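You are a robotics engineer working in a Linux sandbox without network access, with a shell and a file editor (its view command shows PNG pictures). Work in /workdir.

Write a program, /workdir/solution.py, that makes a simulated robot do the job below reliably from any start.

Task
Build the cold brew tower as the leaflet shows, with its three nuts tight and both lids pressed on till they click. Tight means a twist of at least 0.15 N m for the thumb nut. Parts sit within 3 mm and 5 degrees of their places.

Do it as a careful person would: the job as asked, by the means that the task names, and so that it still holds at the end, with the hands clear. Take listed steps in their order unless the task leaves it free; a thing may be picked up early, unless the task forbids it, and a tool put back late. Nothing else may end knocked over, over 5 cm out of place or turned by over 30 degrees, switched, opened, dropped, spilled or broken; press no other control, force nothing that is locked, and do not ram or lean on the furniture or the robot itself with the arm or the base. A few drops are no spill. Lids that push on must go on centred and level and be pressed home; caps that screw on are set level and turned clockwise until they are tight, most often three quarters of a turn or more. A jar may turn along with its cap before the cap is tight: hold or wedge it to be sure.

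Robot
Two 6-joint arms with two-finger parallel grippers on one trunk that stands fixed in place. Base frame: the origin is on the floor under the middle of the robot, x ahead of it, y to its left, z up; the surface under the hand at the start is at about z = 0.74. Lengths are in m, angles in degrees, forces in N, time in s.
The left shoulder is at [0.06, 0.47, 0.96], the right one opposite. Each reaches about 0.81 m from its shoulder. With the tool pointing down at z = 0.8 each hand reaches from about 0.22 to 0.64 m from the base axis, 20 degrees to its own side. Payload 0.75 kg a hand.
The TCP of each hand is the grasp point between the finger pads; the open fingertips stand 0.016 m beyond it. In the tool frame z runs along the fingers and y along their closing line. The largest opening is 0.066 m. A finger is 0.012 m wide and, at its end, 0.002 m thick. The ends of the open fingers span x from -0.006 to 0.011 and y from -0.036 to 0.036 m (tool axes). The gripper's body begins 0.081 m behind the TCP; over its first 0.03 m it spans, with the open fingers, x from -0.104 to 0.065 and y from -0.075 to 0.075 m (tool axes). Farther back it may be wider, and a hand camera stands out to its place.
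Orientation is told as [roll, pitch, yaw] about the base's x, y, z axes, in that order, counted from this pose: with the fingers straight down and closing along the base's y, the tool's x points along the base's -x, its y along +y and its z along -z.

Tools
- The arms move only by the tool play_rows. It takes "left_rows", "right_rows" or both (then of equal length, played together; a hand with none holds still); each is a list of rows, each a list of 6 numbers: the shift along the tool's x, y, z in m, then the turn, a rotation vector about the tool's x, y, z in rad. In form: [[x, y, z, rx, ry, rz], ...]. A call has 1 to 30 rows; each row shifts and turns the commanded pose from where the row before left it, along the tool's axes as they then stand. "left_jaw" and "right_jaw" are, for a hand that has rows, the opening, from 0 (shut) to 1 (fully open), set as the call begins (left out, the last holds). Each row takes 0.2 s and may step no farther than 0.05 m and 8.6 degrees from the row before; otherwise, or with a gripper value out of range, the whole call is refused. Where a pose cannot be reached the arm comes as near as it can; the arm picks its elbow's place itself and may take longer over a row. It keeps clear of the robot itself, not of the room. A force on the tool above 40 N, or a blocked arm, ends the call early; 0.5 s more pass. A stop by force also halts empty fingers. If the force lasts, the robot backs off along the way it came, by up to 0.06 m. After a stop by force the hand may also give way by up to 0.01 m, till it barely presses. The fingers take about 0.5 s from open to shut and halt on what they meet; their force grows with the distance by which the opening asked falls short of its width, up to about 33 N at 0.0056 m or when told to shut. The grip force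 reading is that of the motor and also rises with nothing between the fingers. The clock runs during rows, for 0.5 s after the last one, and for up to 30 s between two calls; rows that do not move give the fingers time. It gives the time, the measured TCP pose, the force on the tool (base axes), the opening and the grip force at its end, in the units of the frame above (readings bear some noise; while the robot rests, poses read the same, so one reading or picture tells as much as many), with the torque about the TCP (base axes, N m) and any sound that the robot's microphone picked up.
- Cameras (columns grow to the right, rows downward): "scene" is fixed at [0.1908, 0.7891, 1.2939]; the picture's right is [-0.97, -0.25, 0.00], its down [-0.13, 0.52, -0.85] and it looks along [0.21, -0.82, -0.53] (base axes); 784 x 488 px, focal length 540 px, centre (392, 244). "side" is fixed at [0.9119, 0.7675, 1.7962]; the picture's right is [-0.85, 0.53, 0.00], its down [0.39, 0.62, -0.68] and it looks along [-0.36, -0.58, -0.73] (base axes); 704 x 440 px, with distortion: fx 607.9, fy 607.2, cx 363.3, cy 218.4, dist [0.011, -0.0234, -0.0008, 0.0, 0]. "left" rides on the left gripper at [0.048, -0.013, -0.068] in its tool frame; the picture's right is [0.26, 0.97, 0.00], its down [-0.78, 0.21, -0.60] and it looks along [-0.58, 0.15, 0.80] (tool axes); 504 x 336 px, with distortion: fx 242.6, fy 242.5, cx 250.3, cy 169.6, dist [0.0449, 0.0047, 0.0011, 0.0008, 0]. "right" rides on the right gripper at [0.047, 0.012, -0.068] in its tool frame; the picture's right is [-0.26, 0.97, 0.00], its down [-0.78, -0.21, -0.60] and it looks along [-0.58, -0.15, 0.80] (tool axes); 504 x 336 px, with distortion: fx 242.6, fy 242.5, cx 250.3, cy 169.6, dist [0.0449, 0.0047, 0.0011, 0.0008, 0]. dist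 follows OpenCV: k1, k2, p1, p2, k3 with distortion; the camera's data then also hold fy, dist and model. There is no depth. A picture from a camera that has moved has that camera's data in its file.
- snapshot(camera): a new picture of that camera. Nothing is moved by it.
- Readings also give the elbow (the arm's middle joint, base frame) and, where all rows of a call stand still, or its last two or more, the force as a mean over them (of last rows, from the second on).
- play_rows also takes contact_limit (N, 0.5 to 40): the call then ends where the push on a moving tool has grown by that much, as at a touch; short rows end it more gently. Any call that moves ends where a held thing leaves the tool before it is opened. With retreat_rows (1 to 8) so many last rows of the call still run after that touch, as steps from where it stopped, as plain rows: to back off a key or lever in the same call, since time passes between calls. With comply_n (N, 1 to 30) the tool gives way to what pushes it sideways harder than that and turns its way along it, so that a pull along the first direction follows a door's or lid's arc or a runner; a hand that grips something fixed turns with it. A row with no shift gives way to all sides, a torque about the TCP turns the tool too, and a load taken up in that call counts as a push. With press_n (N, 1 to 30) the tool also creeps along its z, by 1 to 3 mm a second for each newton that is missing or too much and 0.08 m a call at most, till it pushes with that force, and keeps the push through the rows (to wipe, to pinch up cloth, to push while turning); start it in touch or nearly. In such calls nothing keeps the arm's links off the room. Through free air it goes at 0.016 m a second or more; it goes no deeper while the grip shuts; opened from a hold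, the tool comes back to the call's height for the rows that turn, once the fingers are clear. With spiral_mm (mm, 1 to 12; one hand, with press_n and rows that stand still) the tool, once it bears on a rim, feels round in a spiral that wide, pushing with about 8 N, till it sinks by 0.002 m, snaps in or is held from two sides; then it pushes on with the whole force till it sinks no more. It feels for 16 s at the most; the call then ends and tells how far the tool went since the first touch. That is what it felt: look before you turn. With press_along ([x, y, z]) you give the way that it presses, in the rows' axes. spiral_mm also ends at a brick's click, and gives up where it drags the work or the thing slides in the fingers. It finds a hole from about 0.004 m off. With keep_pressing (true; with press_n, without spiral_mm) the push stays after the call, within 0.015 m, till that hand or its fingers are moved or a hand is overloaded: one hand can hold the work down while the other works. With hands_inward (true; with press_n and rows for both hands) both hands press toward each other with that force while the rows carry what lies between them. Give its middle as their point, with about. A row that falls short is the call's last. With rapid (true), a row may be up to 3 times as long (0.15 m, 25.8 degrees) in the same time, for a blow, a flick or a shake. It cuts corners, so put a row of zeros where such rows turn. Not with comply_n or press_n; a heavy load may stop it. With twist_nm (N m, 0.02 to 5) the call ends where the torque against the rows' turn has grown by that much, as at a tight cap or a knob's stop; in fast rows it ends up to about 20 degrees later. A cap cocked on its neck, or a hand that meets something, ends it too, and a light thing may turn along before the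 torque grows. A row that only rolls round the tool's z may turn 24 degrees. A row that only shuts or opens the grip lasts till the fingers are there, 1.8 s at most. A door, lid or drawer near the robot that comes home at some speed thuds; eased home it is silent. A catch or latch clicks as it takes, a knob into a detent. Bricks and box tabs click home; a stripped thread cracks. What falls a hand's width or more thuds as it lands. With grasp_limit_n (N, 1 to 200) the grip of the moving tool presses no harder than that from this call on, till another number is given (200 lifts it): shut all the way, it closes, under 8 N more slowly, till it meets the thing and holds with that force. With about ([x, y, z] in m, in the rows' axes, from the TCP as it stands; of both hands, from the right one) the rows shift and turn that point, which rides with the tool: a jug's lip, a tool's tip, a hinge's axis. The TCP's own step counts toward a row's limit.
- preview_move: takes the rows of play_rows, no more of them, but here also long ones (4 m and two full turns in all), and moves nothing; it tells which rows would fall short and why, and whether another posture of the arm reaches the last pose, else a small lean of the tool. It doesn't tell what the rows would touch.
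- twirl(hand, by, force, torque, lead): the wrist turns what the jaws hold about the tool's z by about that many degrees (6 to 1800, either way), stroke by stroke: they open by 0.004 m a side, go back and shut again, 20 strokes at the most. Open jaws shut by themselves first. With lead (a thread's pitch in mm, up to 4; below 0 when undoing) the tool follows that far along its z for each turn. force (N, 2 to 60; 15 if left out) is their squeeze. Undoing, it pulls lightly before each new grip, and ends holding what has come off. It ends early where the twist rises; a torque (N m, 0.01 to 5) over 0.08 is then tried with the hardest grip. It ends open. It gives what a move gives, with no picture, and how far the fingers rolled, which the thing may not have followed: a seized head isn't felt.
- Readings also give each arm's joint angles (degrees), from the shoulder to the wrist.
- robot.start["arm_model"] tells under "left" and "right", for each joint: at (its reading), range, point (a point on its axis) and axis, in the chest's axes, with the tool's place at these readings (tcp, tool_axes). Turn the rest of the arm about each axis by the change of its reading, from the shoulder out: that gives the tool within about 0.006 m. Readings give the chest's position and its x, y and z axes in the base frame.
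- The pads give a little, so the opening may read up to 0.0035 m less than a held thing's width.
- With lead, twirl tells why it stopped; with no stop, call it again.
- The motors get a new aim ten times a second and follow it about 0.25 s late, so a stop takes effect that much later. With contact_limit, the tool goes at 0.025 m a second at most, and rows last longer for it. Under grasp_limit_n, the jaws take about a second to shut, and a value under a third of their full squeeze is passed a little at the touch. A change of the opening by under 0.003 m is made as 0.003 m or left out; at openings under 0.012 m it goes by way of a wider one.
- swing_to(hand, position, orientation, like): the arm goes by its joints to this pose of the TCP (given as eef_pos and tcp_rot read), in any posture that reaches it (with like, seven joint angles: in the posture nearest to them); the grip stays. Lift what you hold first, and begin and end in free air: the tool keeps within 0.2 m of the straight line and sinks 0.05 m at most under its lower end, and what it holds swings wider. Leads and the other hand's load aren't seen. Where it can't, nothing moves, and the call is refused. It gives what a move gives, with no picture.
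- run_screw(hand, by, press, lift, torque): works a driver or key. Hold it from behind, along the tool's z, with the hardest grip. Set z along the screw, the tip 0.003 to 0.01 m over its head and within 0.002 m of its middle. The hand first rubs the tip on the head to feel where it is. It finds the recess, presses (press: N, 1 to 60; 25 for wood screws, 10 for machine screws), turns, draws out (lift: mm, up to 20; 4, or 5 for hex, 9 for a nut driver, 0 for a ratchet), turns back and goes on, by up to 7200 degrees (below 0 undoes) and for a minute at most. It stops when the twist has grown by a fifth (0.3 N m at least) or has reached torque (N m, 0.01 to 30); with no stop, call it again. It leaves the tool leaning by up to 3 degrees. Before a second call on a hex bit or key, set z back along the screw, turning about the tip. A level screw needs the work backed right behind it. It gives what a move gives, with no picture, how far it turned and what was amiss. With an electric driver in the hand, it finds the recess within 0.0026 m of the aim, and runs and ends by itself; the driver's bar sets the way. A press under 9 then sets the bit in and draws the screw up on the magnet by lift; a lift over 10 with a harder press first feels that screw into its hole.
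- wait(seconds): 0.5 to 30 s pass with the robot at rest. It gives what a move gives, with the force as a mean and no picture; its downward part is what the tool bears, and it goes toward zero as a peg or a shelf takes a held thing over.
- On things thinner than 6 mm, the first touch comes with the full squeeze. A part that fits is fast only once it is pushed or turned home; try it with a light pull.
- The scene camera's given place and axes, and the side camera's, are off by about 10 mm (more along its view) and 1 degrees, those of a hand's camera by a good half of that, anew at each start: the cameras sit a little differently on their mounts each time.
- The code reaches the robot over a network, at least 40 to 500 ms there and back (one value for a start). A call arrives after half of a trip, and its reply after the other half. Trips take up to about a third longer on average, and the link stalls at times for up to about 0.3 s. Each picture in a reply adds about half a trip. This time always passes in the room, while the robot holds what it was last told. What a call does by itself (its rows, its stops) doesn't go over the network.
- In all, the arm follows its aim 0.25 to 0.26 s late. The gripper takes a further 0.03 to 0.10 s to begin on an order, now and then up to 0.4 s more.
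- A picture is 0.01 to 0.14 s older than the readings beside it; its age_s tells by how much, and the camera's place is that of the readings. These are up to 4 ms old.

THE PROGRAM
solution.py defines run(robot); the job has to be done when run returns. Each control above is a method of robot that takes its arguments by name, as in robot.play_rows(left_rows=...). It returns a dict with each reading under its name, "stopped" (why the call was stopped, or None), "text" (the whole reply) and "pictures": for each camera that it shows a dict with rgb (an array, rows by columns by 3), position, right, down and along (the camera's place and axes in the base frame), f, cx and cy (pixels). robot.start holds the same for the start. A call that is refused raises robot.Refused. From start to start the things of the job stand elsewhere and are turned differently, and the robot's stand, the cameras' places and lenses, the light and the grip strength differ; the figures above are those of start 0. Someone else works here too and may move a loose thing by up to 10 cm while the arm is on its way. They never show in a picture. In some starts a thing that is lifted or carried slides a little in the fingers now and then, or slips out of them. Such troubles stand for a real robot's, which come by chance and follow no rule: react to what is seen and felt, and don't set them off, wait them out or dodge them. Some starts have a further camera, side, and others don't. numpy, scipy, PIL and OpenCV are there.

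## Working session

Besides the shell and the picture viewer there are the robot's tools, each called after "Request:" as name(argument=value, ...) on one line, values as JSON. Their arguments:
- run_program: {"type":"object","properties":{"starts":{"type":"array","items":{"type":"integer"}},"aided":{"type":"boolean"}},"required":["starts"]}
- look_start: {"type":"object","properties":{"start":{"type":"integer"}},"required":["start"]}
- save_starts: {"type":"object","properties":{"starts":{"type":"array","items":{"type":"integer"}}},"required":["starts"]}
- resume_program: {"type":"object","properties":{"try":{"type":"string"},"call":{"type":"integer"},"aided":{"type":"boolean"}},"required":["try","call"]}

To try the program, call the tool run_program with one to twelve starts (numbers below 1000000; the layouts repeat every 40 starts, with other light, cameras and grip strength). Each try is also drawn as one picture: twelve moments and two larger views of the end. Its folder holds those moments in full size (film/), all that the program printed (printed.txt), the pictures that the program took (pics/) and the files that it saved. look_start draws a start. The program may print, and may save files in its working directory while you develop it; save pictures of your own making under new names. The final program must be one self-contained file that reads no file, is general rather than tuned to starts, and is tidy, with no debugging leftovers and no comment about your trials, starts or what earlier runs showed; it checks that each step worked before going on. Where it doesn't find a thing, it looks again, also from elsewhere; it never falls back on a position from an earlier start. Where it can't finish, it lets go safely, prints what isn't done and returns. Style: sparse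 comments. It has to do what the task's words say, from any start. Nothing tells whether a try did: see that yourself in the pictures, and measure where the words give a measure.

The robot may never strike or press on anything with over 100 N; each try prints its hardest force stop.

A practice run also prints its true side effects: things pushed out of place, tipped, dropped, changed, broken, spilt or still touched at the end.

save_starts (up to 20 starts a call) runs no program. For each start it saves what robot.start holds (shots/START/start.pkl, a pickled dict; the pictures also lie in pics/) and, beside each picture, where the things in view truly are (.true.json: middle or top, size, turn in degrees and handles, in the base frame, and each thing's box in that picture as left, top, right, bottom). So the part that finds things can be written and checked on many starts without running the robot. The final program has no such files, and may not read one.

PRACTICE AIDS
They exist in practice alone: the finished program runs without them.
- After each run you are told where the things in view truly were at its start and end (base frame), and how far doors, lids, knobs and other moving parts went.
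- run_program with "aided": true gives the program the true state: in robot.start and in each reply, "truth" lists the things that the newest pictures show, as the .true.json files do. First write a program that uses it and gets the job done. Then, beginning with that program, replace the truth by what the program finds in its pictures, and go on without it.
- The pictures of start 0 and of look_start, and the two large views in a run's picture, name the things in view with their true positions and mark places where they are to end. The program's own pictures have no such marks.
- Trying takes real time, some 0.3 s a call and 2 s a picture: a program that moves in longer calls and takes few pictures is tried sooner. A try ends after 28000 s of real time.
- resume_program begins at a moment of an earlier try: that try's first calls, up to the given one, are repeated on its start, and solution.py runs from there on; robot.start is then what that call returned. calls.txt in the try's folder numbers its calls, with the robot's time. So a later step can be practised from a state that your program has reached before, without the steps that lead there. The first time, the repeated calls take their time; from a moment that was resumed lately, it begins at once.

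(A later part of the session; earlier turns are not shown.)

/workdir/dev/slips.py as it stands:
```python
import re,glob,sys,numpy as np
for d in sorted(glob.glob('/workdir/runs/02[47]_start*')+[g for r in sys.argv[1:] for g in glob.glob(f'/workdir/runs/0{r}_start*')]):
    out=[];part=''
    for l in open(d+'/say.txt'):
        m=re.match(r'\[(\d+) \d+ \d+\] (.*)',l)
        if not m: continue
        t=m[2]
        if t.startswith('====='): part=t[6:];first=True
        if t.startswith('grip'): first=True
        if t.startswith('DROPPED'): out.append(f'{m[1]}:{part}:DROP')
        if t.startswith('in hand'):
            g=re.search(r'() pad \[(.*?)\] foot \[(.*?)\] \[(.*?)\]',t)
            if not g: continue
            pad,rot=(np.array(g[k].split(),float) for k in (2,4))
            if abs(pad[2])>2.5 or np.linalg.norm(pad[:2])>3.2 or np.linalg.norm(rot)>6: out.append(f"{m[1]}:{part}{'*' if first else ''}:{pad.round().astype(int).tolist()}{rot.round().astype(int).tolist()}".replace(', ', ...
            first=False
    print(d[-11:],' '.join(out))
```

Request:
run_program(starts=[75,76,77,78,79,81,83,85,87,91,90,106], aided=true)

```text
start 75: the program ran to its end; ended at 2260 s after 1065 calls; force stops 0; side effects: none; picture: runs/029_start75/film.png
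truly, at the start (base frame, m): tower base middle [0.498, -0.026, 0.858], turned 84.0 degrees; bamboo sleeve middle [0.567, 0.382, 0.792], turned 88.0 degrees; bamboo sleeve middle [0.565, 0.332, 0.792], turned 88.0 degrees; bamboo sleeve middle [0.564, 0.282, 0.792], turned 88.0 degrees; bamboo sleeve middle [0.562, 0.232, 0.792], turned 88.0 degrees; bamboo sleeve middle [0.56, 0.182, 0.792], turned 88.0 degrees; bamboo sleeve middle [0.558, 0.132, 0.792], turned 88.0 degrees; round shelf middle [0.359, 0.344, 0.759], turned -92.0 degrees; round shelf middle [0.353, 0.186, 0.759], turned -92.0 degrees; cork coaster middle [0.324, -0.274, 0.751], turned 90.0 degrees; coffee beaker middle [0.517, -0.298, 0.775], turned 93.0 degrees; narrow brew cup middle [0.645, -0.373, 0.772], turned -92.0 degrees; filter disc middle [0.391, -0.312, 0.776], turned -97.0 degrees; wide water tank middle [0.515, -0.477, 0.781], turned -127.0 degrees; drip needle middle [0.442, -0.474, 0.789], turned 90.0 degrees; thumb nut middle [0.486, 0.34, 0.754], turned 88.0 degrees
truly, at the end (base frame, m): tower base middle [0.345, -0.021, 0.858], turned 31.0 degrees; bamboo sleeve middle [0.567, 0.382, 0.792], turned 88.0 degrees; bamboo sleeve middle [0.565, 0.332, 0.792], turned 88.0 degrees; bamboo sleeve middle [0.564, 0.282, 0.792], turned 88.0 degrees; bamboo sleeve middle [0.32, -0.069, 0.807], turned 25.0 degrees; bamboo sleeve middle [0.317, 0.026, 0.808], turned 62.0 degrees; bamboo sleeve middle [0.401, -0.02, 0.807], turned -49.0 degrees; round shelf middle [0.359, 0.344, 0.759], turned -92.0 degrees; round shelf middle [0.346, -0.022, 0.859], turned -89.0 degrees; cork coaster middle [0.347, -0.021, 0.762], turned -59.0 degrees; coffee beaker middle [0.348, -0.022, 0.795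], turned -148.0 degrees; narrow brew cup middle [0.665, -0.45, 0.763], turned -163.0 degrees; filter disc middle [0.391, -0.312, 0.776], turned -97.0 degrees; wide water tank middle [0.515, -0.477, 0.781], turned -127.0 degrees; drip needle middle [0.442, -0.474, 0.789], turned 90.0 degrees; thumb nut middle [0.486, 0.34, 0.754], turned 88.0 degrees
se KeyboardInterrupt('dev cap')
                                                                                                                                                                                                              ^^^^^^^^^^^^^^^^^^^^^^^^^^^^^^^^^^
KeyboardInterrupt: dev cap

[1065 2260 2464] real 2464 cpu 326

start 76: the program ran to its end; ended at 3884 s after 2122 calls; force stops 0; side effects: tower nut is still touched; picture: runs/029_start76/film.png
truly, at the start (base frame, m): tower base middle [0.437, -0.169, 0.858], turned 129.0 degrees; bamboo sleeve middle [0.615, 0.25, 0.792], turned 90.0 degrees; bamboo sleeve middle [0.615, 0.2, 0.792], turned 90.0 degrees; bamboo sleeve middle [0.615, 0.15, 0.792], turned 90.0 degrees; bamboo sleeve middle [0.615, 0.1, 0.792], turned 90.0 degrees; bamboo sleeve middle [0.615, 0.05, 0.792], turned 90.0 degrees; bamboo sleeve middle [0.615, 0.0, 0.792], turned 90.0 degrees; round shelf middle [0.408, 0.204, 0.759], turned -90.0 degrees; round shelf middle [0.408, 0.046, 0.759], turned -90.0 degrees; cork coaster middle [0.366, -0.353, 0.751], turned -95.0 degrees; coffee beaker middle [0.561, -0.341, 0.775], turned -122.0 degrees; narrow brew cup middle [0.598, -0.504, 0.777], turned 3.0 degrees; filter disc middle [0.487, -0.417, 0.776], turned -139.0 degrees; wide water tank middle [0.472, -0.662, 0.776], turned -170.0 degrees;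 drip needle middle [0.5, -0.564, 0.789], turned 90.0 degrees; thumb nut middle [0.535, 0.205, 0.754], turned 90.0 degrees
truly, at the end (base frame, m): tower base middle [0.342, -0.119, 0.858], turned 132.0 degrees; bamboo sleeve middle [0.301, -0.156, 0.91], turned 43.0 degrees; bamboo sleeve middle [0.331, -0.065, 0.91], turned -16.0 degrees; bamboo sleeve middle [0.395, -0.136, 0.91], turned -30.0 degrees; bamboo sleeve middle [0.301, -0.156, 0.807], turned 21.0 degrees; bamboo sleeve middle [0.33, -0.065, 0.807], turned -16.0 degrees; bamboo sleeve middle [0.394, -0.136, 0.807], turned 149.0 degrees; round shelf middle [0.342, -0.119, 0.962], turned -108.0 degrees; round shelf middle [0.342, -0.119, 0.859], turned -108.0 degrees; cork coaster middle [0.342, -0.12, 0.762], turned -120.0 degrees; coffee beaker middle [0.343, -0.119, 0.795], turned -75.0 degrees; narrow brew cup middle [0.341, -0.119, 0.875], turned 81.0 degrees; filter disc middle [0.342, -0.119, 0.897], turned 26.0 degrees; wide water tank middle [0.472, -0.662, 0.776], turned -170.0 degrees; drip needle middle [0.5, -0.564, 0.789], turned 90.0 degrees; thumb nut middle [0.301, -0.158, 0.984], turned 167.0 degrees
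se KeyboardInterrupt('dev cap')
                                                                                                                                                                                                              ^^^^^^^^^^^^^^^^^^^^^^^^^^^^^^^^^^
KeyboardInterrupt: dev cap

[2122 3884 9000] real 9000 cpu 377

start 77: the program ran to its end; ended at 1708 s after 813 calls; force stops 0; side effects: tower shelf is still touched; picture: runs/029_start77/film.png
truly, at the start (base frame, m): tower base middle [0.413, -0.142, 0.858], turned 23.0 degrees; bamboo sleeve middle [0.572, 0.312, 0.792], turned 89.0 degrees; bamboo sleeve middle [0.571, 0.262, 0.792], turned 89.0 degrees; bamboo sleeve middle [0.57, 0.212, 0.792], turned 89.0 degrees; bamboo sleeve middle [0.569, 0.162, 0.792], turned 89.0 degrees; bamboo sleeve middle [0.568, 0.112, 0.792], turned 89.0 degrees; bamboo sleeve middle [0.567, 0.062, 0.792], turned 89.0 degrees; round shelf middle [0.364, 0.271, 0.759], turned -91.0 degrees; round shelf middle [0.361, 0.113, 0.759], turned -91.0 degrees; cork coaster middle [0.319, -0.319, 0.751], turned 46.0 degrees; coffee beaker middle [0.562, -0.371, 0.775], turned 169.0 degrees; narrow brew cup middle [0.656, -0.44, 0.772], turned -19.0 degrees; filter disc middle [0.438, -0.396, 0.776], turned 174.0 degrees; wide water tank middle [0.567, -0.542, 0.781], turned 21.0 degrees; drip needle middle [0.427, -0.545, 0.789], turned 89.0 degrees; thumb nut middle [0.491, 0.269, 0.754], turned 89.0 degrees
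truly, at the end (base frame, m): tower base middle [0.333, -0.062, 0.858], turned 26.0 degrees; bamboo sleeve middle [0.572, 0.312, 0.792], turned 89.0 degrees; bamboo sleeve middle [0.571, 0.262, 0.792], turned 89.0 degrees; bamboo sleeve middle [0.57, 0.212, 0.792], turned 89.0 degrees; bamboo sleeve middle [0.301, -0.108, 0.807], turned 8.0 degrees; bamboo sleeve middle [0.308, -0.013, 0.807], turned 56.0 degrees; bamboo sleeve middle [0.387, -0.066, 0.807], turned 169.0 degrees; round shelf middle [0.364, 0.271, 0.759], turned -91.0 degrees; round shelf middle [0.364, 0.112, 0.829], turned -149.0 degrees; cork coaster middle [0.333, -0.062, 0.762], turned -111.0 degrees; coffee beaker middle [0.334, -0.062, 0.795], turned -2.0 degrees; narrow brew cup middle [0.656, -0.44, 0.772], turned -19.0 degrees; filter disc middle [0.438, -0.396, 0.776], turned 174.0 degrees; wide water tank middle [0.548, -0.462, 0.78], turned 17.0 degrees; drip needle middle [0.427, -0.545, 0.789], turned 89.0 degrees; thumb nut middle [0.491, 0.269, 0.754], turned 89.0 degrees
se KeyboardInterrupt('dev cap')
                                                                                                                                                                                                              ^^^^^^^^^^^^^^^^^^^^^^^^^^^^^^^^^^
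KeyboardInterrupt: dev cap

[813 1708 2026] real 2026 cpu 215

start 78: the program ran to its end; ended at 2529 s after 1226 calls; force stops 0; side effects: tower shelf is still touched; picture: runs/029_start78/film.png
truly, at the start (base frame, m): tower base middle [0.469, -0.084, 0.858], turned 97.0 degrees; bamboo sleeve middle [0.615, 0.35, 0.792], turned 90.0 degrees; bamboo sleeve middle [0.615, 0.3, 0.792], turned 90.0 degrees; bamboo sleeve middle [0.615, 0.25, 0.792], turned 90.0 degrees; bamboo sleeve middle [0.615, 0.2, 0.792], turned 90.0 degrees; bamboo sleeve middle [0.615, 0.15, 0.792], turned 90.0 degrees; bamboo sleeve middle [0.615, 0.1, 0.792], turned 90.0 degrees; round shelf middle [0.408, 0.304, 0.759], turned -90.0 degrees; round shelf middle [0.408, 0.146, 0.759], turned -90.0 degrees; cork coaster middle [0.378, -0.264, 0.751], turned 90.0 degrees; coffee beaker middle [0.605, -0.234, 0.775], turned -84.0 degrees; narrow brew cup middle [0.581, -0.352, 0.777], turned 174.0 degrees; filter disc middle [0.499, -0.336, 0.776], turned 175.0 degrees; wide water tank middle [0.627, -0.494, 0.781], turned 0.0 degrees; drip needle middle [0.497, -0.463, 0.789], turned 90.0 degrees; thumb nut middle [0.535, 0.305, 0.754], turned 90.0 degrees
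truly, at the end (base frame, m): tower base middle [0.374, -0.07, 0.858], turned 149.0 degrees; bamboo sleeve middle [0.615, 0.35, 0.792], turned 90.0 degrees; bamboo sleeve middle [0.615, 0.3, 0.792], turned 90.0 degrees; bamboo sleeve middle [0.615, 0.25, 0.792], turned 90.0 degrees; bamboo sleeve middle [0.346, -0.117, 0.807], turned 27.0 degrees; bamboo sleeve middle [0.348, -0.022, 0.807], turned 85.0 degrees; bamboo sleeve middle [0.428, -0.071, 0.807], turned -25.0 degrees; round shelf middle [0.408, 0.304, 0.759], turned -90.0 degrees; round shelf middle [0.373, -0.069, 0.993], turned -92.0 degrees; cork coaster middle [0.375, -0.069, 0.762], turned -64.0 degrees; coffee beaker middle [0.375, -0.068, 0.795], turned -21.0 degrees; narrow brew cup middle [0.581, -0.352, 0.777], turned 174.0 degrees; filter disc middle [0.499, -0.336, 0.776], turned 175.0 degrees; wide water tank middle [0.627, -0.494, 0.781], turned 0.0 degrees; drip needle middle [0.497, -0.463, 0.789], turned 90.0 degrees; thumb nut middle [0.535, 0.305, 0.754], turned 90.0 degrees
se KeyboardInterrupt('dev cap')
                                                                                                                                                                                                              ^^^^^^^^^^^^^^^^^^^^^^^^^^^^^^^^^^
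KeyboardInterrupt: dev cap

[1226 2528 3623] real 3622 cpu 276

start 79: the program ran to its end; ended at 3486 s after 1667 calls; force stops 0; side effects: none; picture: runs/029_start79/film.png
truly, at the start (base frame, m): tower base middle [0.418, -0.042, 0.858], turned -161.0 degrees; bamboo sleeve middle [0.615, 0.4, 0.792], turned 90.0 degrees; bamboo sleeve middle [0.615, 0.35, 0.792], turned 90.0 degrees; bamboo sleeve middle [0.615, 0.3, 0.792], turned 90.0 degrees; bamboo sleeve middle [0.615, 0.25, 0.792], turned 90.0 degrees; bamboo sleeve middle [0.615, 0.2, 0.792], turned 90.0 degrees; bamboo sleeve middle [0.615, 0.15, 0.792], turned 90.0 degrees; round shelf middle [0.408, 0.354, 0.759], turned -90.0 degrees; round shelf middle [0.408, 0.196, 0.759], turned -90.0 degrees; cork coaster middle [0.359, -0.226, 0.751], turned -45.0 degrees; coffee beaker middle [0.617, -0.194, 0.775], turned -93.0 degrees; narrow brew cup middle [0.618, -0.335, 0.777], turned -142.0 degrees; filter disc middle [0.502, -0.343, 0.776], turned 143.0 degrees; wide water tank middle [0.637, -0.439, 0.781], turned 121.0 degrees; drip needle middle [0.5, -0.414, 0.789], turned 90.0 degrees; thumb nut middle [0.535, 0.355, 0.754], turned 90.0 degrees
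truly, at the end (base frame, m): tower base middle [0.369, -0.02, 0.858], turned 154.0 degrees; bamboo sleeve middle [0.344, -0.07, 0.91], turned 115.0 degrees; bamboo sleeve middle [0.338, 0.026, 0.91], turned -38.0 degrees; bamboo sleeve middle [0.423, -0.017, 0.91], turned -22.0 degrees; bamboo sleeve middle [0.345, -0.069, 0.807], turned 23.0 degrees; bamboo sleeve middle [0.338, 0.026, 0.807], turned -74.0 degrees; bamboo sleeve middle [0.424, -0.016, 0.807], turned -46.0 degrees; round shelf middle [0.368, -0.02, 0.962], turned -86.0 degrees; round shelf middle [0.369, -0.02, 0.859], turned 154.0 degrees; cork coaster middle [0.369, -0.02, 0.762], turned -80.0 degrees; coffee beaker middle [0.37, -0.019, 0.795], turned -61.0 degrees; narrow brew cup middle [0.369, -0.02, 0.875], turned -24.0 degrees; filter disc middle [0.368, -0.02, 0.897], turned -30.0 degrees; wide water tank middle [0.368, -0.021, 0.986], turned 177.0 degrees; drip needle middle [0.367, -0.02, 1.0], turned -151.0 degrees; thumb nut middle [0.344, -0.069, 0.975], turned 133.0 degrees
The tower is built.
[1667 3486 7804] real 7803 cpu 287

start 81: the program ran to its end; ended at 3641 s after 1866 calls; force stops 0; side effects: none; picture: runs/029_start81/film.png
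truly, at the start (base frame, m): tower base middle [0.388, 0.057, 0.858], turned -83.0 degrees; bamboo sleeve middle [0.557, 0.472, 0.792], turned 90.0 degrees; bamboo sleeve middle [0.558, 0.422, 0.792], turned 90.0 degrees; bamboo sleeve middle [0.558, 0.372, 0.792], turned 90.0 degrees; bamboo sleeve middle [0.559, 0.322, 0.792], turned 90.0 degrees; bamboo sleeve middle [0.559, 0.272, 0.792], turned 90.0 degrees; bamboo sleeve middle [0.559, 0.222, 0.792], turned 90.0 degrees; round shelf middle [0.351, 0.424, 0.759], turned -90.0 degrees; round shelf middle [0.352, 0.266, 0.759], turned -90.0 degrees; cork coaster middle [0.31, -0.137, 0.751], turned -1.0 degrees; coffee beaker middle [0.556, -0.144, 0.775], turned -45.0 degrees; narrow brew cup middle [0.568, -0.297, 0.777], turned -98.0 degrees; filter disc middle [0.656, -0.367, 0.771], turned 79.0 degrees; wide water tank middle [0.458, -0.446, 0.776], turned -79.0 degrees; drip needle middle [0.45, -0.363, 0.789], turned 90.0 degrees; thumb nut middle [0.478, 0.426, 0.754], turned 90.0 degrees
truly, at the end (base frame, m): tower base middle [0.338, -0.019, 0.858], turned -96.0 degrees; bamboo sleeve middle [0.306, -0.063, 0.91], turned 146.0 degrees; bamboo sleeve middle [0.316, 0.032, 0.91], turned -84.0 degrees; bamboo sleeve middle [0.393, -0.024, 0.91], turned -21.0 degrees; bamboo sleeve middle [0.306, -0.063, 0.807], turned -11.0 degrees; bamboo sleeve middle [0.315, 0.032, 0.807], turned -98.0 degrees; bamboo sleeve middle [0.393, -0.024, 0.807], turned -78.0 degrees; round shelf middle [0.338, -0.019, 0.962], turned 24.0 degrees; round shelf middle [0.338, -0.019, 0.859], turned 144.0 degrees; cork coaster middle [0.338, -0.019, 0.762], turned -12.0 degrees; coffee beaker middle [0.338, -0.019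, 0.795], turned -21.0 degrees; narrow brew cup middle [0.338, -0.02, 0.875], turned 4.0 degrees; filter disc middle [0.337, -0.02, 0.897], turned 115.0 degrees; wide water tank middle [0.339, -0.018, 0.986], turned -157.0 degrees; drip needle middle [0.339, -0.018, 1.002], turned 80.0 degrees; thumb nut middle [0.306, -0.063, 0.975], turned 112.0 degrees
The tower is built.
[1866 3641 8158] real 8158 cpu 368

start 83: the program ran to its end; ended at 3608 s after 1751 calls; force stops 0; side effects: none; picture: runs/029_start83/film.png
truly, at the start (base frame, m): tower base middle [0.474, -0.136, 0.858], turned 124.0 degrees; bamboo sleeve middle [0.57, 0.322, 0.792], turned 89.0 degrees; bamboo sleeve middle [0.569, 0.272, 0.792], turned 89.0 degrees; bamboo sleeve middle [0.567, 0.222, 0.792], turned 89.0 degrees; bamboo sleeve middle [0.566, 0.172, 0.792], turned 89.0 degrees; bamboo sleeve middle [0.565, 0.122, 0.792], turned 89.0 degrees; bamboo sleeve middle [0.564, 0.073, 0.792], turned 89.0 degrees; round shelf middle [0.362, 0.281, 0.759], turned -91.0 degrees; round shelf middle [0.358, 0.123, 0.759], turned -91.0 degrees; cork coaster middle [0.324, -0.33, 0.751], turned 88.0 degrees; coffee beaker middle [0.684, -0.472, 0.77], turned -10.0 degrees; narrow brew cup middle [0.539, -0.328, 0.777], turned -41.0 degrees; filter disc middle [0.42, -0.447, 0.776], turned 47.0 degrees; wide water tank middle [0.495, -0.511, 0.781], turned 4.0 degrees; drip needle middle [0.437, -0.533, 0.789], turned 88.0 degrees; thumb nut middle [0.489, 0.279, 0.754], turned 89.0 degrees
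truly, at the end (base frame, m): tower base middle [0.351, -0.055, 0.858], turned 120.0 degrees; bamboo sleeve middle [0.303, -0.082, 0.91], turned 74.0 degrees; bamboo sleeve middle [0.352, 0.0, 0.91], turned -12.0 degrees; bamboo sleeve middle [0.399, -0.083, 0.91], turned -44.0 degrees; bamboo sleeve middle [0.303, -0.083, 0.807], turned -11.0 degrees; bamboo sleeve middle [0.351, 0.0, 0.807], turned 56.0 degrees; bamboo sleeve middle [0.399, -0.083, 0.807], turned -60.0 degrees; round shelf middle [0.352, -0.055, 0.962], turned 120.0 degrees; round shelf middle [0.351, -0.055, 0.859], turned 0.0 degrees; cork coaster middle [0.352, -0.056, 0.762], turned -90.0 degrees; coffee beaker middle [0.353, -0.056, 0.795], turned -11.0 degrees; narrow brew cup middle [0.351, -0.056, 0.875], turned -28.0 degrees; filter disc middle [0.352, -0.055, 0.897], turned -163.0 degrees; wide water tank middle [0.351, -0.056, 0.986], turned -163.0 degrees; drip needle middle [0.35, -0.056, 1.0], turned 16.0 degrees; thumb nut middle [0.304, -0.083, 0.975], turned 159.0 degrees
The tower is built.
[1751 3608 8546] real 8546 cpu 307

start 85: the program ran to its end; ended at 3321 s after 1669 calls; force stops 0; side effects: none; picture: runs/029_start85/film.png
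truly, at the start (base frame, m): tower base middle [0.482, -0.131, 0.858], turned 23.0 degrees; bamboo sleeve middle [0.565, 0.3, 0.792], turned 90.0 degrees; bamboo sleeve middle [0.565, 0.25, 0.792], turned 90.0 degrees; bamboo sleeve middle [0.565, 0.2, 0.792], turned 90.0 degrees; bamboo sleeve middle [0.565, 0.15, 0.792], turned 90.0 degrees; bamboo sleeve middle [0.565, 0.1, 0.792], turned 90.0 degrees; bamboo sleeve middle [0.565, 0.05, 0.792], turned 90.0 degrees; round shelf middle [0.358, 0.254, 0.759], turned -90.0 degrees; round shelf middle [0.358, 0.096, 0.759], turned -90.0 degrees; cork coaster middle [0.332, -0.314, 0.751], turned 64.0 degrees; coffee beaker middle [0.577, -0.294, 0.775], turned -40.0 degrees; narrow brew cup middle [0.659, -0.417, 0.772], turned 27.0 degrees; filter disc middle [0.392, -0.393, 0.776], turned 7.0 degrees; wide water tank middle [0.533, -0.513, 0.781], turned -103.0 degrees; drip needle middle [0.45, -0.526, 0.789], turned 91.0 degrees; thumb nut middle [0.485, 0.255, 0.754], turned 90.0 degrees
truly, at the end (base frame, m): tower base middle [0.347, -0.069, 0.858], turned 27.0 degrees; bamboo sleeve middle [0.317, -0.116, 0.91], turned -58.0 degrees; bamboo sleeve middle [0.322, -0.021, 0.91], turned -31.0 degrees; bamboo sleeve middle [0.402, -0.072, 0.91], turned -52.0 degrees; bamboo sleeve middle [0.317, -0.115, 0.807], turned 27.0 degrees; bamboo sleeve middle [0.321, -0.02, 0.807], turned 68.0 degrees; bamboo sleeve middle [0.401, -0.072, 0.807], turned 163.0 degrees; round shelf middle [0.347, -0.069, 0.962], turned 27.0 degrees; round shelf middle [0.347, -0.069, 0.859], turned -93.0 degrees; cork coaster middle [0.347, -0.069, 0.762], turned -69.0 degrees; coffee beaker middle [0.349, -0.068, 0.795], turned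 3.0 degrees; narrow brew cup middle [0.348, -0.069, 0.875], turned 102.0 degrees; filter disc middle [0.348, -0.07, 0.897], turned 177.0 degrees; wide water tank middle [0.348, -0.069, 0.986], turned -49.0 degrees; drip needle middle [0.349, -0.069, 1.0], turned 23.0 degrees; thumb nut middle [0.317, -0.115, 0.975], turned -104.0 degrees
The tower is built.
[1669 3321 7301] real 7301 cpu 310

start 87: the program ran to its end; ended at 3034 s after 1641 calls; force stops 0; side effects: none; picture: runs/029_start87/film.png
truly, at the start (base frame, m): tower base middle [0.497, -0.025, 0.858], turned -125.0 degrees; bamboo sleeve middle [0.609, 0.401, 0.792], turned 90.0 degrees; bamboo sleeve middle [0.609, 0.351, 0.792], turned 90.0 degrees; bamboo sleeve middle [0.609, 0.301, 0.792], turned 90.0 degrees; bamboo sleeve middle [0.609, 0.251, 0.792], turned 90.0 degrees; bamboo sleeve middle [0.609, 0.201, 0.792], turned 90.0 degrees; bamboo sleeve middle [0.609, 0.151, 0.792], turned 90.0 degrees; round shelf middle [0.402, 0.355, 0.759], turned -90.0 degrees; round shelf middle [0.402, 0.197, 0.759], turned -90.0 degrees; cork coaster middle [0.411, -0.394, 0.751], turned -3.0 degrees; coffee beaker middle [0.721, -0.377, 0.77], turned 87.0 degrees; narrow brew cup middle [0.576, -0.347, 0.777], turned -151.0 degrees; filter disc middle [0.49, -0.279, 0.776], turned -154.0 degrees; wide water tank middle [0.614, -0.439, 0.781], turned -92.0 degrees; drip needle middle [0.49, -0.409, 0.789], turned 90.0 degrees; thumb nut middle [0.529, 0.356, 0.754], turned 90.0 degrees
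truly, at the end (base frame, m): tower base middle [0.361, -0.027, 0.858], turned -98.0 degrees; bamboo sleeve middle [0.326, -0.07, 0.91], turned -89.0 degrees; bamboo sleeve middle [0.34, 0.025, 0.91], turned -69.0 degrees; bamboo sleeve middle [0.415, -0.034, 0.91], turned -47.0 degrees; bamboo sleeve middle [0.327, -0.07, 0.807], turned 26.0 degrees; bamboo sleeve middle [0.34, 0.025, 0.807], turned 80.0 degrees; bamboo sleeve middle [0.415, -0.034, 0.807], turned -41.0 degrees; round shelf middle [0.36, -0.026, 0.962], turned 142.0 degrees; round shelf middle [0.36, -0.026, 0.859], turned -98.0 degrees; cork coaster middle [0.361, -0.026, 0.762], turned 161.0 degrees; coffee beaker middle [0.363, -0.025, 0.795], turned -180.0 degrees; narrow brew cup middle [0.36, -0.026, 0.875], turned -39.0 degrees; filter disc middle [0.36, -0.025, 0.897], turned -126.0 degrees; wide water tank middle [0.36, -0.026, 0.986], turned -39.0 degrees; drip needle middle [0.361, -0.026, 1.0], turned -148.0 degrees; thumb nut middle [0.327, -0.07, 0.975], turned 151.0 degrees
The tower is built.
[1641 3034 6910] real 6910 cpu 277

start 91: the program ran to its end; ended at 306 s after 128 calls; force stops 0; side effects: none; picture: runs/029_start91/film.png
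truly, at the start (base frame, m): tower base middle [0.449, -0.136, 0.858], turned 44.0 degrees; bamboo sleeve middle [0.599, 0.302, 0.792], turned 90.0 degrees; bamboo sleeve middle [0.599, 0.252, 0.792], turned 90.0 degrees; bamboo sleeve middle [0.599, 0.202, 0.792], turned 90.0 degrees; bamboo sleeve middle [0.599, 0.152, 0.792], turned 90.0 degrees; bamboo sleeve middle [0.599, 0.102, 0.792], turned 90.0 degrees; bamboo sleeve middle [0.599, 0.052, 0.792], turned 90.0 degrees; round shelf middle [0.392, 0.256, 0.759], turned -90.0 degrees; round shelf middle [0.392, 0.098, 0.759], turned -90.0 degrees; cork coaster middle [0.407, -0.329, 0.751], turned -165.0 degrees; coffee beaker middle [0.569, -0.311, 0.775], turned 35.0 degrees; narrow brew cup middle [0.731, -0.434, 0.772], turned 162.0 degrees; filter disc middle [0.471, -0.425, 0.776], turned -75.0 degrees; wide water tank middle [0.439, -0.615, 0.776], turned 155.0 degrees; drip needle middle [0.5, -0.514, 0.789], turned 90.0 degrees; thumb nut middle [0.519, 0.257, 0.754], turned 90.0 degrees
truly, at the end (base frame, m): tower base middle [0.449, -0.136, 0.858], turned 44.0 degrees; bamboo sleeve middle [0.599, 0.302, 0.792], turned 90.0 degrees; bamboo sleeve middle [0.599, 0.252, 0.792], turned 90.0 degrees; bamboo sleeve middle [0.599, 0.202, 0.792], turned 90.0 degrees; bamboo sleeve middle [0.599, 0.152, 0.792], turned 90.0 degrees; bamboo sleeve middle [0.599, 0.102, 0.792], turned 90.0 degrees; bamboo sleeve middle [0.599, 0.052, 0.792], turned 90.0 degrees; round shelf middle [0.392, 0.256, 0.759], turned -90.0 degrees; round shelf middle [0.392, 0.098, 0.759], turned -90.0 degrees; cork coaster middle [0.407, -0.329, 0.751], turned -165.0 degrees; coffee beaker middle [0.569, -0.311, 0.775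], turned 35.0 degrees; narrow brew cup middle [0.731, -0.434, 0.772], turned 162.0 degrees; filter disc middle [0.471, -0.425, 0.776], turned -75.0 degrees; wide water tank middle [0.439, -0.615, 0.776], turned 155.0 degrees; drip needle middle [0.5, -0.514, 0.789], turned 90.0 degrees; thumb nut middle [0.519, 0.257, 0.754], turned 90.0 degrees
se KeyboardInterrupt('dev cap')
                                                                                                                                                                                                              ^^^^^^^^^^^^^^^^^^^^^^^^^^^^^^^^^^
KeyboardInterrupt: dev cap

[128 300 399] real 399 cpu 61

start 90: the program ran to its end; ended at 1678 s after 908 calls; force stops 0; side effects: tower shelf is still touched; picture: runs/029_start90/film.png
truly, at the start (base frame, m): tower base middle [0.43, -0.121, 0.858], turned 28.0 degrees; bamboo sleeve middle [0.546, 0.303, 0.792], turned 92.0 degrees; bamboo sleeve middle [0.547, 0.253, 0.792], turned 92.0 degrees; bamboo sleeve middle [0.549, 0.203, 0.792], turned 92.0 degrees; bamboo sleeve middle [0.55, 0.153, 0.792], turned 92.0 degrees; bamboo sleeve middle [0.552, 0.103, 0.792], turned 92.0 degrees; bamboo sleeve middle [0.553, 0.053, 0.792], turned 92.0 degrees; round shelf middle [0.34, 0.251, 0.759], turned -88.0 degrees; round shelf middle [0.345, 0.093, 0.759], turned -88.0 degrees; cork coaster middle [0.369, -0.307, 0.751], turned 66.0 degrees; coffee beaker middle [0.517, -0.327, 0.775], turned -26.0 degrees; narrow brew cup middle [0.593, -0.233, 0.772], turned -180.0 degrees; filter disc middle [0.424, -0.436, 0.776], turned 87.0 degrees; wide water tank middle [0.4, -0.608, 0.776], turned 44.0 degrees; drip needle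 middle [0.45, -0.513, 0.789], turned 90.0 degrees; thumb nut middle [0.467, 0.255, 0.754], turned 92.0 degrees
truly, at the end (base frame, m): tower base middle [0.338, -0.079, 0.858], turned 30.0 degrees; bamboo sleeve middle [0.546, 0.303, 0.792], turned 92.0 degrees; bamboo sleeve middle [0.547, 0.253, 0.792], turned 92.0 degrees; bamboo sleeve middle [0.549, 0.203, 0.792], turned 92.0 degrees; bamboo sleeve middle [0.311, -0.127, 0.807], turned 52.0 degrees; bamboo sleeve middle [0.311, -0.032, 0.807], turned -48.0 degrees; bamboo sleeve middle [0.394, -0.079, 0.807], turned -24.0 degrees; round shelf middle [0.34, 0.25, 0.759], turned -88.0 degrees; round shelf middle [0.35, 0.089, 0.827], turned 31.0 degrees; cork coaster middle [0.339, -0.078, 0.762], turned 52.0 degrees; coffee beaker middle [0.338, -0.078, 0.795], turned 39.0 degrees; narrow brew cup middle [0.593, -0.233, 0.772], turned -180.0 degrees; filter disc middle [0.424, -0.436, 0.776], turned 87.0 degrees; wide water tank middle [0.4, -0.608, 0.776], turned 44.0 degrees; drip needle middle [0.45, -0.513, 0.789], turned 90.0 degrees; thumb nut middle [0.467, 0.255, 0.754], turned 92.0 degrees
se KeyboardInterrupt('dev cap')
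                                                                                                                                                                                                              ^^^^^^^^^^^^^^^^^^^^^^^^^^^^^^^^^^
KeyboardInterrupt: dev cap

[908 1677 2356] real 2356 cpu 222

start 106: the program ran to its end; ended at 3917 s after 2152 calls; force stops 0; side effects: none; picture: runs/029_start106/film.png
truly, at the start (base frame, m): tower base middle [0.475, -0.117, 0.858], turned 27.0 degrees; bamboo sleeve middle [0.597, 0.315, 0.792], turned 93.0 degrees; bamboo sleeve middle [0.6, 0.265, 0.792], turned 93.0 degrees; bamboo sleeve middle [0.602, 0.215, 0.792], turned 93.0 degrees; bamboo sleeve middle [0.604, 0.165, 0.792], turned 93.0 degrees; bamboo sleeve middle [0.607, 0.115, 0.792], turned 93.0 degrees; bamboo sleeve middle [0.609, 0.065, 0.792], turned 93.0 degrees; round shelf middle [0.393, 0.259, 0.759], turned -87.0 degrees; round shelf middle [0.4, 0.101, 0.759], turned -87.0 degrees; cork coaster middle [0.41, -0.315, 0.751], turned 19.0 degrees; coffee beaker middle [0.592, -0.321, 0.775], turned 88.0 degrees; narrow brew cup middle [0.73, -0.469, 0.772], turned 52.0 degrees; filter disc middle [0.498, -0.398, 0.776], turned -82.0 degrees; wide water tank middle [0.529, -0.598, 0.776], turned -35.0 degrees; drip needle middle [0.487, -0.516, 0.789], turned 88.0 degrees; thumb nut middle [0.519, 0.266, 0.754], turned 93.0 degrees
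truly, at the end (base frame, m): tower base middle [0.355, -0.058, 0.858], turned 20.0 degrees; bamboo sleeve middle [0.319, -0.1, 0.91], turned -55.0 degrees; bamboo sleeve middle [0.336, -0.006, 0.91], turned -33.0 degrees; bamboo sleeve middle [0.409, -0.067, 0.91], turned -16.0 degrees; bamboo sleeve middle [0.319, -0.1, 0.807], turned 42.0 degrees; bamboo sleeve middle [0.335, -0.005, 0.807], turned -66.0 degrees; bamboo sleeve middle [0.409, -0.067, 0.807], turned -19.0 degrees; round shelf middle [0.355, -0.057, 0.962], turned 20.0 degrees; round shelf middle [0.355, -0.057, 0.859], turned 140.0 degrees; cork coaster middle [0.355, -0.058, 0.762], turned -110.0 degrees; coffee beaker middle [0.357, -0.059, 0.795], turned 160.0 degrees; narrow brew cup middle [0.354, -0.059, 0.875], turned 95.0 degrees; filter disc middle [0.354, -0.058, 0.897], turned 95.0 degrees; wide water tank middle [0.354, -0.058, 0.986], turned 41.0 degrees; drip needle middle [0.355, -0.058, 1.0], turned 144.0 degrees; thumb nut middle [0.32, -0.1, 0.975], turned 132.0 degrees
The tower is built.
[2152 3917 8845] real 8845 cpu 368
```

```bash
cd /workdir; for s in 75 76 77 78 79 81 83 85 87 91 90 106; do echo "== $s"; grep -n "TROUBLE\|REFUSED" runs/029_start$s/say.txt | cut -c1-220; done; python3 dev/slips.py 29
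```

```text
== 75
39:[221 496 573] TROUBLE Halted('the beaker has slipped from the fingers')
211:[648 1362 1611] TROUBLE Halted('the cup has slipped from the fingers')
218:[726 1510 1753] TROUBLE Trouble('the cup is nowhere to be seen')
228:[834 1741 1985] TROUBLE Trouble('the cup is nowhere to be seen')
235:[908 1904 2138] TROUBLE Trouble('the cup is nowhere to be seen')
242:[986 2082 2304] TROUBLE Trouble('the cup is nowhere to be seen')
249:[1065 2260 2464] TROUBLE Trouble('the cup is nowhere to be seen')
277:    say('TROUBLE', repr(error) if isinstance(error, Trouble) else _tb.format_exc())  #D
280:    if REC and a and str(a[0]) == 'TROUBLE' and sum(' TROUBLE ' in l for l in LINES) > MAX_TROUBLE or REC and _time.time() - T0 > MAX_REAL and str(a[0]) != 'real' and not str(a[0]).startswith('Traceback'): raise Keyb
== 76
81:[319 637 781] TROUBLE Awkward('no way to bring the brown lid in')
351:[968 1840 2338] TROUBLE Halted('the shelf has slipped from the fingers')
439:[1202 2216 3335] TROUBLE Halted('the nut has slipped from the fingers')
697:[1953 3591 8442] TROUBLE Awkward("the nut doesn't go in")
772:    if REC and a and str(a[0]) == 'TROUBLE' and sum(' TROUBLE ' in l for l in LINES) > MAX_TROUBLE or REC and _time.time() - T0 > MAX_REAL and str(a[0]) != 'real' and not str(a[0]).startswith('Traceback'): raise Keyb
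== 77
177:[600 1181 1448] TROUBLE Awkward('no way to bring the shelf in')
192:[638 1276 1548] TROUBLE Awkward('no way to bring the shelf in')
207:[673 1370 1655] TROUBLE Awkward('no way to bring the shelf in')
220:[708 1452 1738] TROUBLE Awkward('no way to bring the shelf in')
233:[743 1529 1827] TROUBLE Awkward('no way to bring the shelf in')
247:[777 1621 1935] TROUBLE Awkward('no way to bring the shelf in')
260:[813 1708 2026] TROUBLE Awkward('no way to bring the shelf in')
287:    say('TROUBLE', repr(error) if isinstance(error, Trouble) else _tb.format_exc())  #D
290:    if REC and a and str(a[0]) == 'TROUBLE' and sum(' TROUBLE ' in l for l in LINES) > MAX_TROUBLE or REC and _time.time() - T0 > MAX_REAL and str(a[0]) != 'real' and not str(a[0]).startswith('Traceback'): raise Keyb
== 78
180:[578 1246 1465] TROUBLE Awkward('no way to bring the shelf in')
220:[676 1461 1833] TROUBLE Trouble('the shelf sticks on its way down')
252:[746 1599 2153] TROUBLE Trouble('the shelf sticks on its way down')
312:[891 1887 2612] TROUBLE Trouble('the shelf sticks on its way down')
351:[975 2041 2924] TROUBLE Trouble('the shelf sticks on its way down')
383:[1044 2180 3190] TROUBLE Trouble('the shelf sticks on its way down')
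451:[1226 2528 3622] TROUBLE Awkward('no way to bring the shelf in')
478:    say('TROUBLE', repr(error) if isinstance(error, Trouble) else _tb.format_exc())  #D
481:    if REC and a and str(a[0]) == 'TROUBLE' and sum(' TROUBLE ' in l for l in LINES) > MAX_TROUBLE or REC and _time.time() - T0 > MAX_REAL and str(a[0]) != 'real' and not str(a[0]).startswith('Traceback'): raise Keyb
== 79
337:[932 1867 2428] TROUBLE Trouble("the nut wasn't caught")
== 81
344:[1036 1943 2514] TROUBLE Halted('the shelf has slipped from the fingers')
505:[1484 2886 5942] TROUBLE Halted('the nut has slipped from the fingers')
596:[1745 3419 7806] TROUBLE Trouble("the pale lid wasn't caught")
== 83
425:[1160 2279 4262] TROUBLE Trouble("the nut doesn't get tight")
507:[1367 2786 6238] TROUBLE Trouble("the nut can't be made out")
== 85
26:[164 328 442] TROUBLE Awkward('no way to bring the coaster in')
40:[208 424 523] TROUBLE Awkward('no way to bring the coaster in')
== 87
== 91
8:[103 245 353] TROUBLE Halted('left hand out of reach, approached as far as the arm can')
14:[122 299 390] TROUBLE Halted('left hand out of reach, approached as far as the arm can')
15:[124 300 393] REFUSED swing_to Refused('it found no way there; nothing moved')
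16:[124 300 393] TROUBLE Traceback (most recent call last):
45:[125 300 394] REFUSED swing_to Refused('it found no way there; nothing moved')
46:[125 300 394] TROUBLE Traceback (most recent call last):
75:[126 300 396] REFUSED swing_to Refused('it found no way there; nothing moved')
76:[126 300 396] TROUBLE Traceback (most recent call last):
105:[127 300 398] REFUSED swing_to Refused('it found no way there; nothing moved')
106:[127 300 398] TROUBLE Traceback (most recent call last):
135:[128 300 399] REFUSED swing_to Refused('it found no way there; nothing moved')
136:[128 300 399] TROUBLE Traceback (most recent call last):
207:    say('TROUBLE', repr(error) if isinstance(error, Trouble) else _tb.format_exc())  #D
210:    if REC and a and str(a[0]) == 'TROUBLE' and sum(' TROUBLE ' in l for l in LINES) > MAX_TROUBLE or REC and _time.time() - T0 > MAX_REAL and str(a[0]) != 'real' and not str(a[0]).startswith('Traceback'): raise Keyb
== 90
57:[272 521 624] TROUBLE Trouble("the beaker isn't in its place")
252:[721 1280 1742] TROUBLE Trouble('the shelf sticks on its way down')
257:[729 1304 1785] TROUBLE Awkward('no way to bring the shelf in')
272:[764 1386 1880] TROUBLE Awkward('no way to bring the shelf in')
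312:[864 1576 2235] TROUBLE Trouble('the shelf sticks on its way down')
317:[872 1597 2270] TROUBLE Awkward('no way to bring the shelf in')
331:[908 1677 2356] TROUBLE Awkward('no way to bring the shelf in')
358:    say('TROUBLE', repr(error) if isinstance(error, Trouble) else _tb.format_exc())  #D
361:    if REC and a and str(a[0]) == 'TROUBLE' and sum(' TROUBLE ' in l for l in LINES) > MAX_TROUBLE or REC and _time.time() - T0 > MAX_REAL and str(a[0]) != 'real' and not str(a[0]).startswith('Traceback'): raise Keyb
== 106
236:[672 1153 1596] TROUBLE Trouble('the shelf sticks on its way down')
268:[739 1266 1855] TROUBLE Trouble('the shelf sticks on its way down')
318:[855 1433 2180] TROUBLE Trouble('the shelf sticks on its way down')
358:[950 1612 2474] TROUBLE Trouble('the shelf sticks on its way down')
363:[959 1642 2525] TROUBLE Awkward('no way to bring the shelf in')
378:[999 1731 2610] TROUBLE Awkward('no way to bring the shelf in')
024_start53 
024_start54 353:brown lid:[1,1,-1][0,-7,0] 422:sleeve:[3,-2,0][-1,2,1] 495:sleeve:[0,-1,3][0,2,0]
024_start55 232:beaker*:[-2,-3,0][-1,-2,-1] 762:cup:[1,-3,1][0,1,0] 893:sleeve:[1,1,1][0,8,0] 1007:sleeve:[0,-1,1][0,8,0] 1030:sleeve:[0,-1,-3][0,2,-1]
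024_start56 479:brown lid:DROP 524:brown lid*:[4,0,2][0,0,-1] 713:sleeve*:[3,-1,3][0,0,0] 891:shelf:DROP
024_start57 
024_start58 270:coaster:[3,-6,-2][0,4,0] 353:coaster:[-3,7,2][0,1,0] 553:sleeve:[0,0,-3][0,-1,0] 581:sleeve:[-1,-1,-6][4,3,-5]
024_start59 328:brown lid*:[-1,-3,1][0,0,0] 717:shelf:[2,-1,-4][-4,4,7] 767:shelf:DROP
024_start60 664:shelf:[0,0,-1][0,8,0]
024_start61 498:shelf:DROP 537:shelf:DROP 579:shelf:DROP
024_start62 427:sleeve*:[2,1,1][1,10,0] 430:sleeve:[1,0,-4][0,3,0]
027_start63 527:sleeve:[-1,-1,1][0,-7,1] 803:cup:[1,0,-4][0,0,0] 898:sleeve*:[0,2,-7][1,11,-1] 902:sleeve:[0,1,-4][0,-2,0] 910:sleeve:[0,-2,-1][-1,-9,0] 913:sleeve:[0,0,3][0,-1,0] 1018:sleeve*:[-1,-3,-1][1,7,-1] 1029:sleeve:[0,2,0][0,-7,1]
027_start64 
027_start65 1399:filter:[0,0,-3][0,0,0]
027_start66 555:shelf:DROP
027_start67 448:brown lid*:[0,0,-3][0,1,0] 1702:pale lid:[0,0,0][1,-9,-1]
027_start68 370:sleeve:[-1,-1,0][0,-7,1] 473:sleeve*:[-1,-1,-15][0,0,0] 876:shelf:DROP
027_start69 
027_start70 1277:shelf*:[2,-1,1][-2,-13,1]
027_start71 438:sleeve*:[2,5,-2][1,6,-1] 449:sleeve:[-1,-3,0][-1,-7,2] 552:sleeve:[0,3,-2][1,9,-1] 561:sleeve:[0,1,0][0,-8,1] 684:cup:[3,1,1][0,0,0] 1209:nut:[0,0,-1][1,6,-2]
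027_start72 398:sleeve:[2,3,-2][1,9,-1] 407:sleeve:[-1,-1,-1][-1,-8,1] 409:sleeve:[1,2,1][1,8,-1] 417:sleeve:[-2,-2,0][-1,-8,0] 546:sleeve:[1,6,1][1,8,-1] 554:sleeve:[0,-2,-3][-1,-8,1] 791:sleeve*:[1,-3,2][2,2,-1]
027_start73 
027_start74 657:filter*:[1,-1,3][0,-1,0]
29_start106 999:shelf*:[-1,-1,5][0,-7,2]
029_start75 221:beaker:DROP 526:sleeve*:[0,0,-3][0,0,0] 648:cup:DROP
029_start76 308:brown lid:[1,-2,2][1,-11,0] 683:cup:[1,0,-6][1,1,-2] 730:filter*:[1,2,-3][0,0,0] 968:shelf:DROP 1064:nut*:[0,-3,-3][0,5,0] 1202:nut:DROP 1358:nut*:[-1,0,-3][0,0,0] 1574:nut*:[0,-1,-3][0,2,0] 2001:nut*:[0,0,-3][0,4,0] 2091:nut:[0,0,0][0,7,0]
029_start77 777:shelf*:[1,-1,4][0,-10,0]
029_start78 
029_start79 
029_start81 1036:shelf:DROP 1484:nut:DROP
029_start83 
029_start85 1588:pale lid:[-2,-3,4][0,1,0]
029_start87 
029_start90 563:sleeve*:[-3,-2,2][0,0,0] 764:shelf:[1,0,1][1,-13,1]
029_start91 
```

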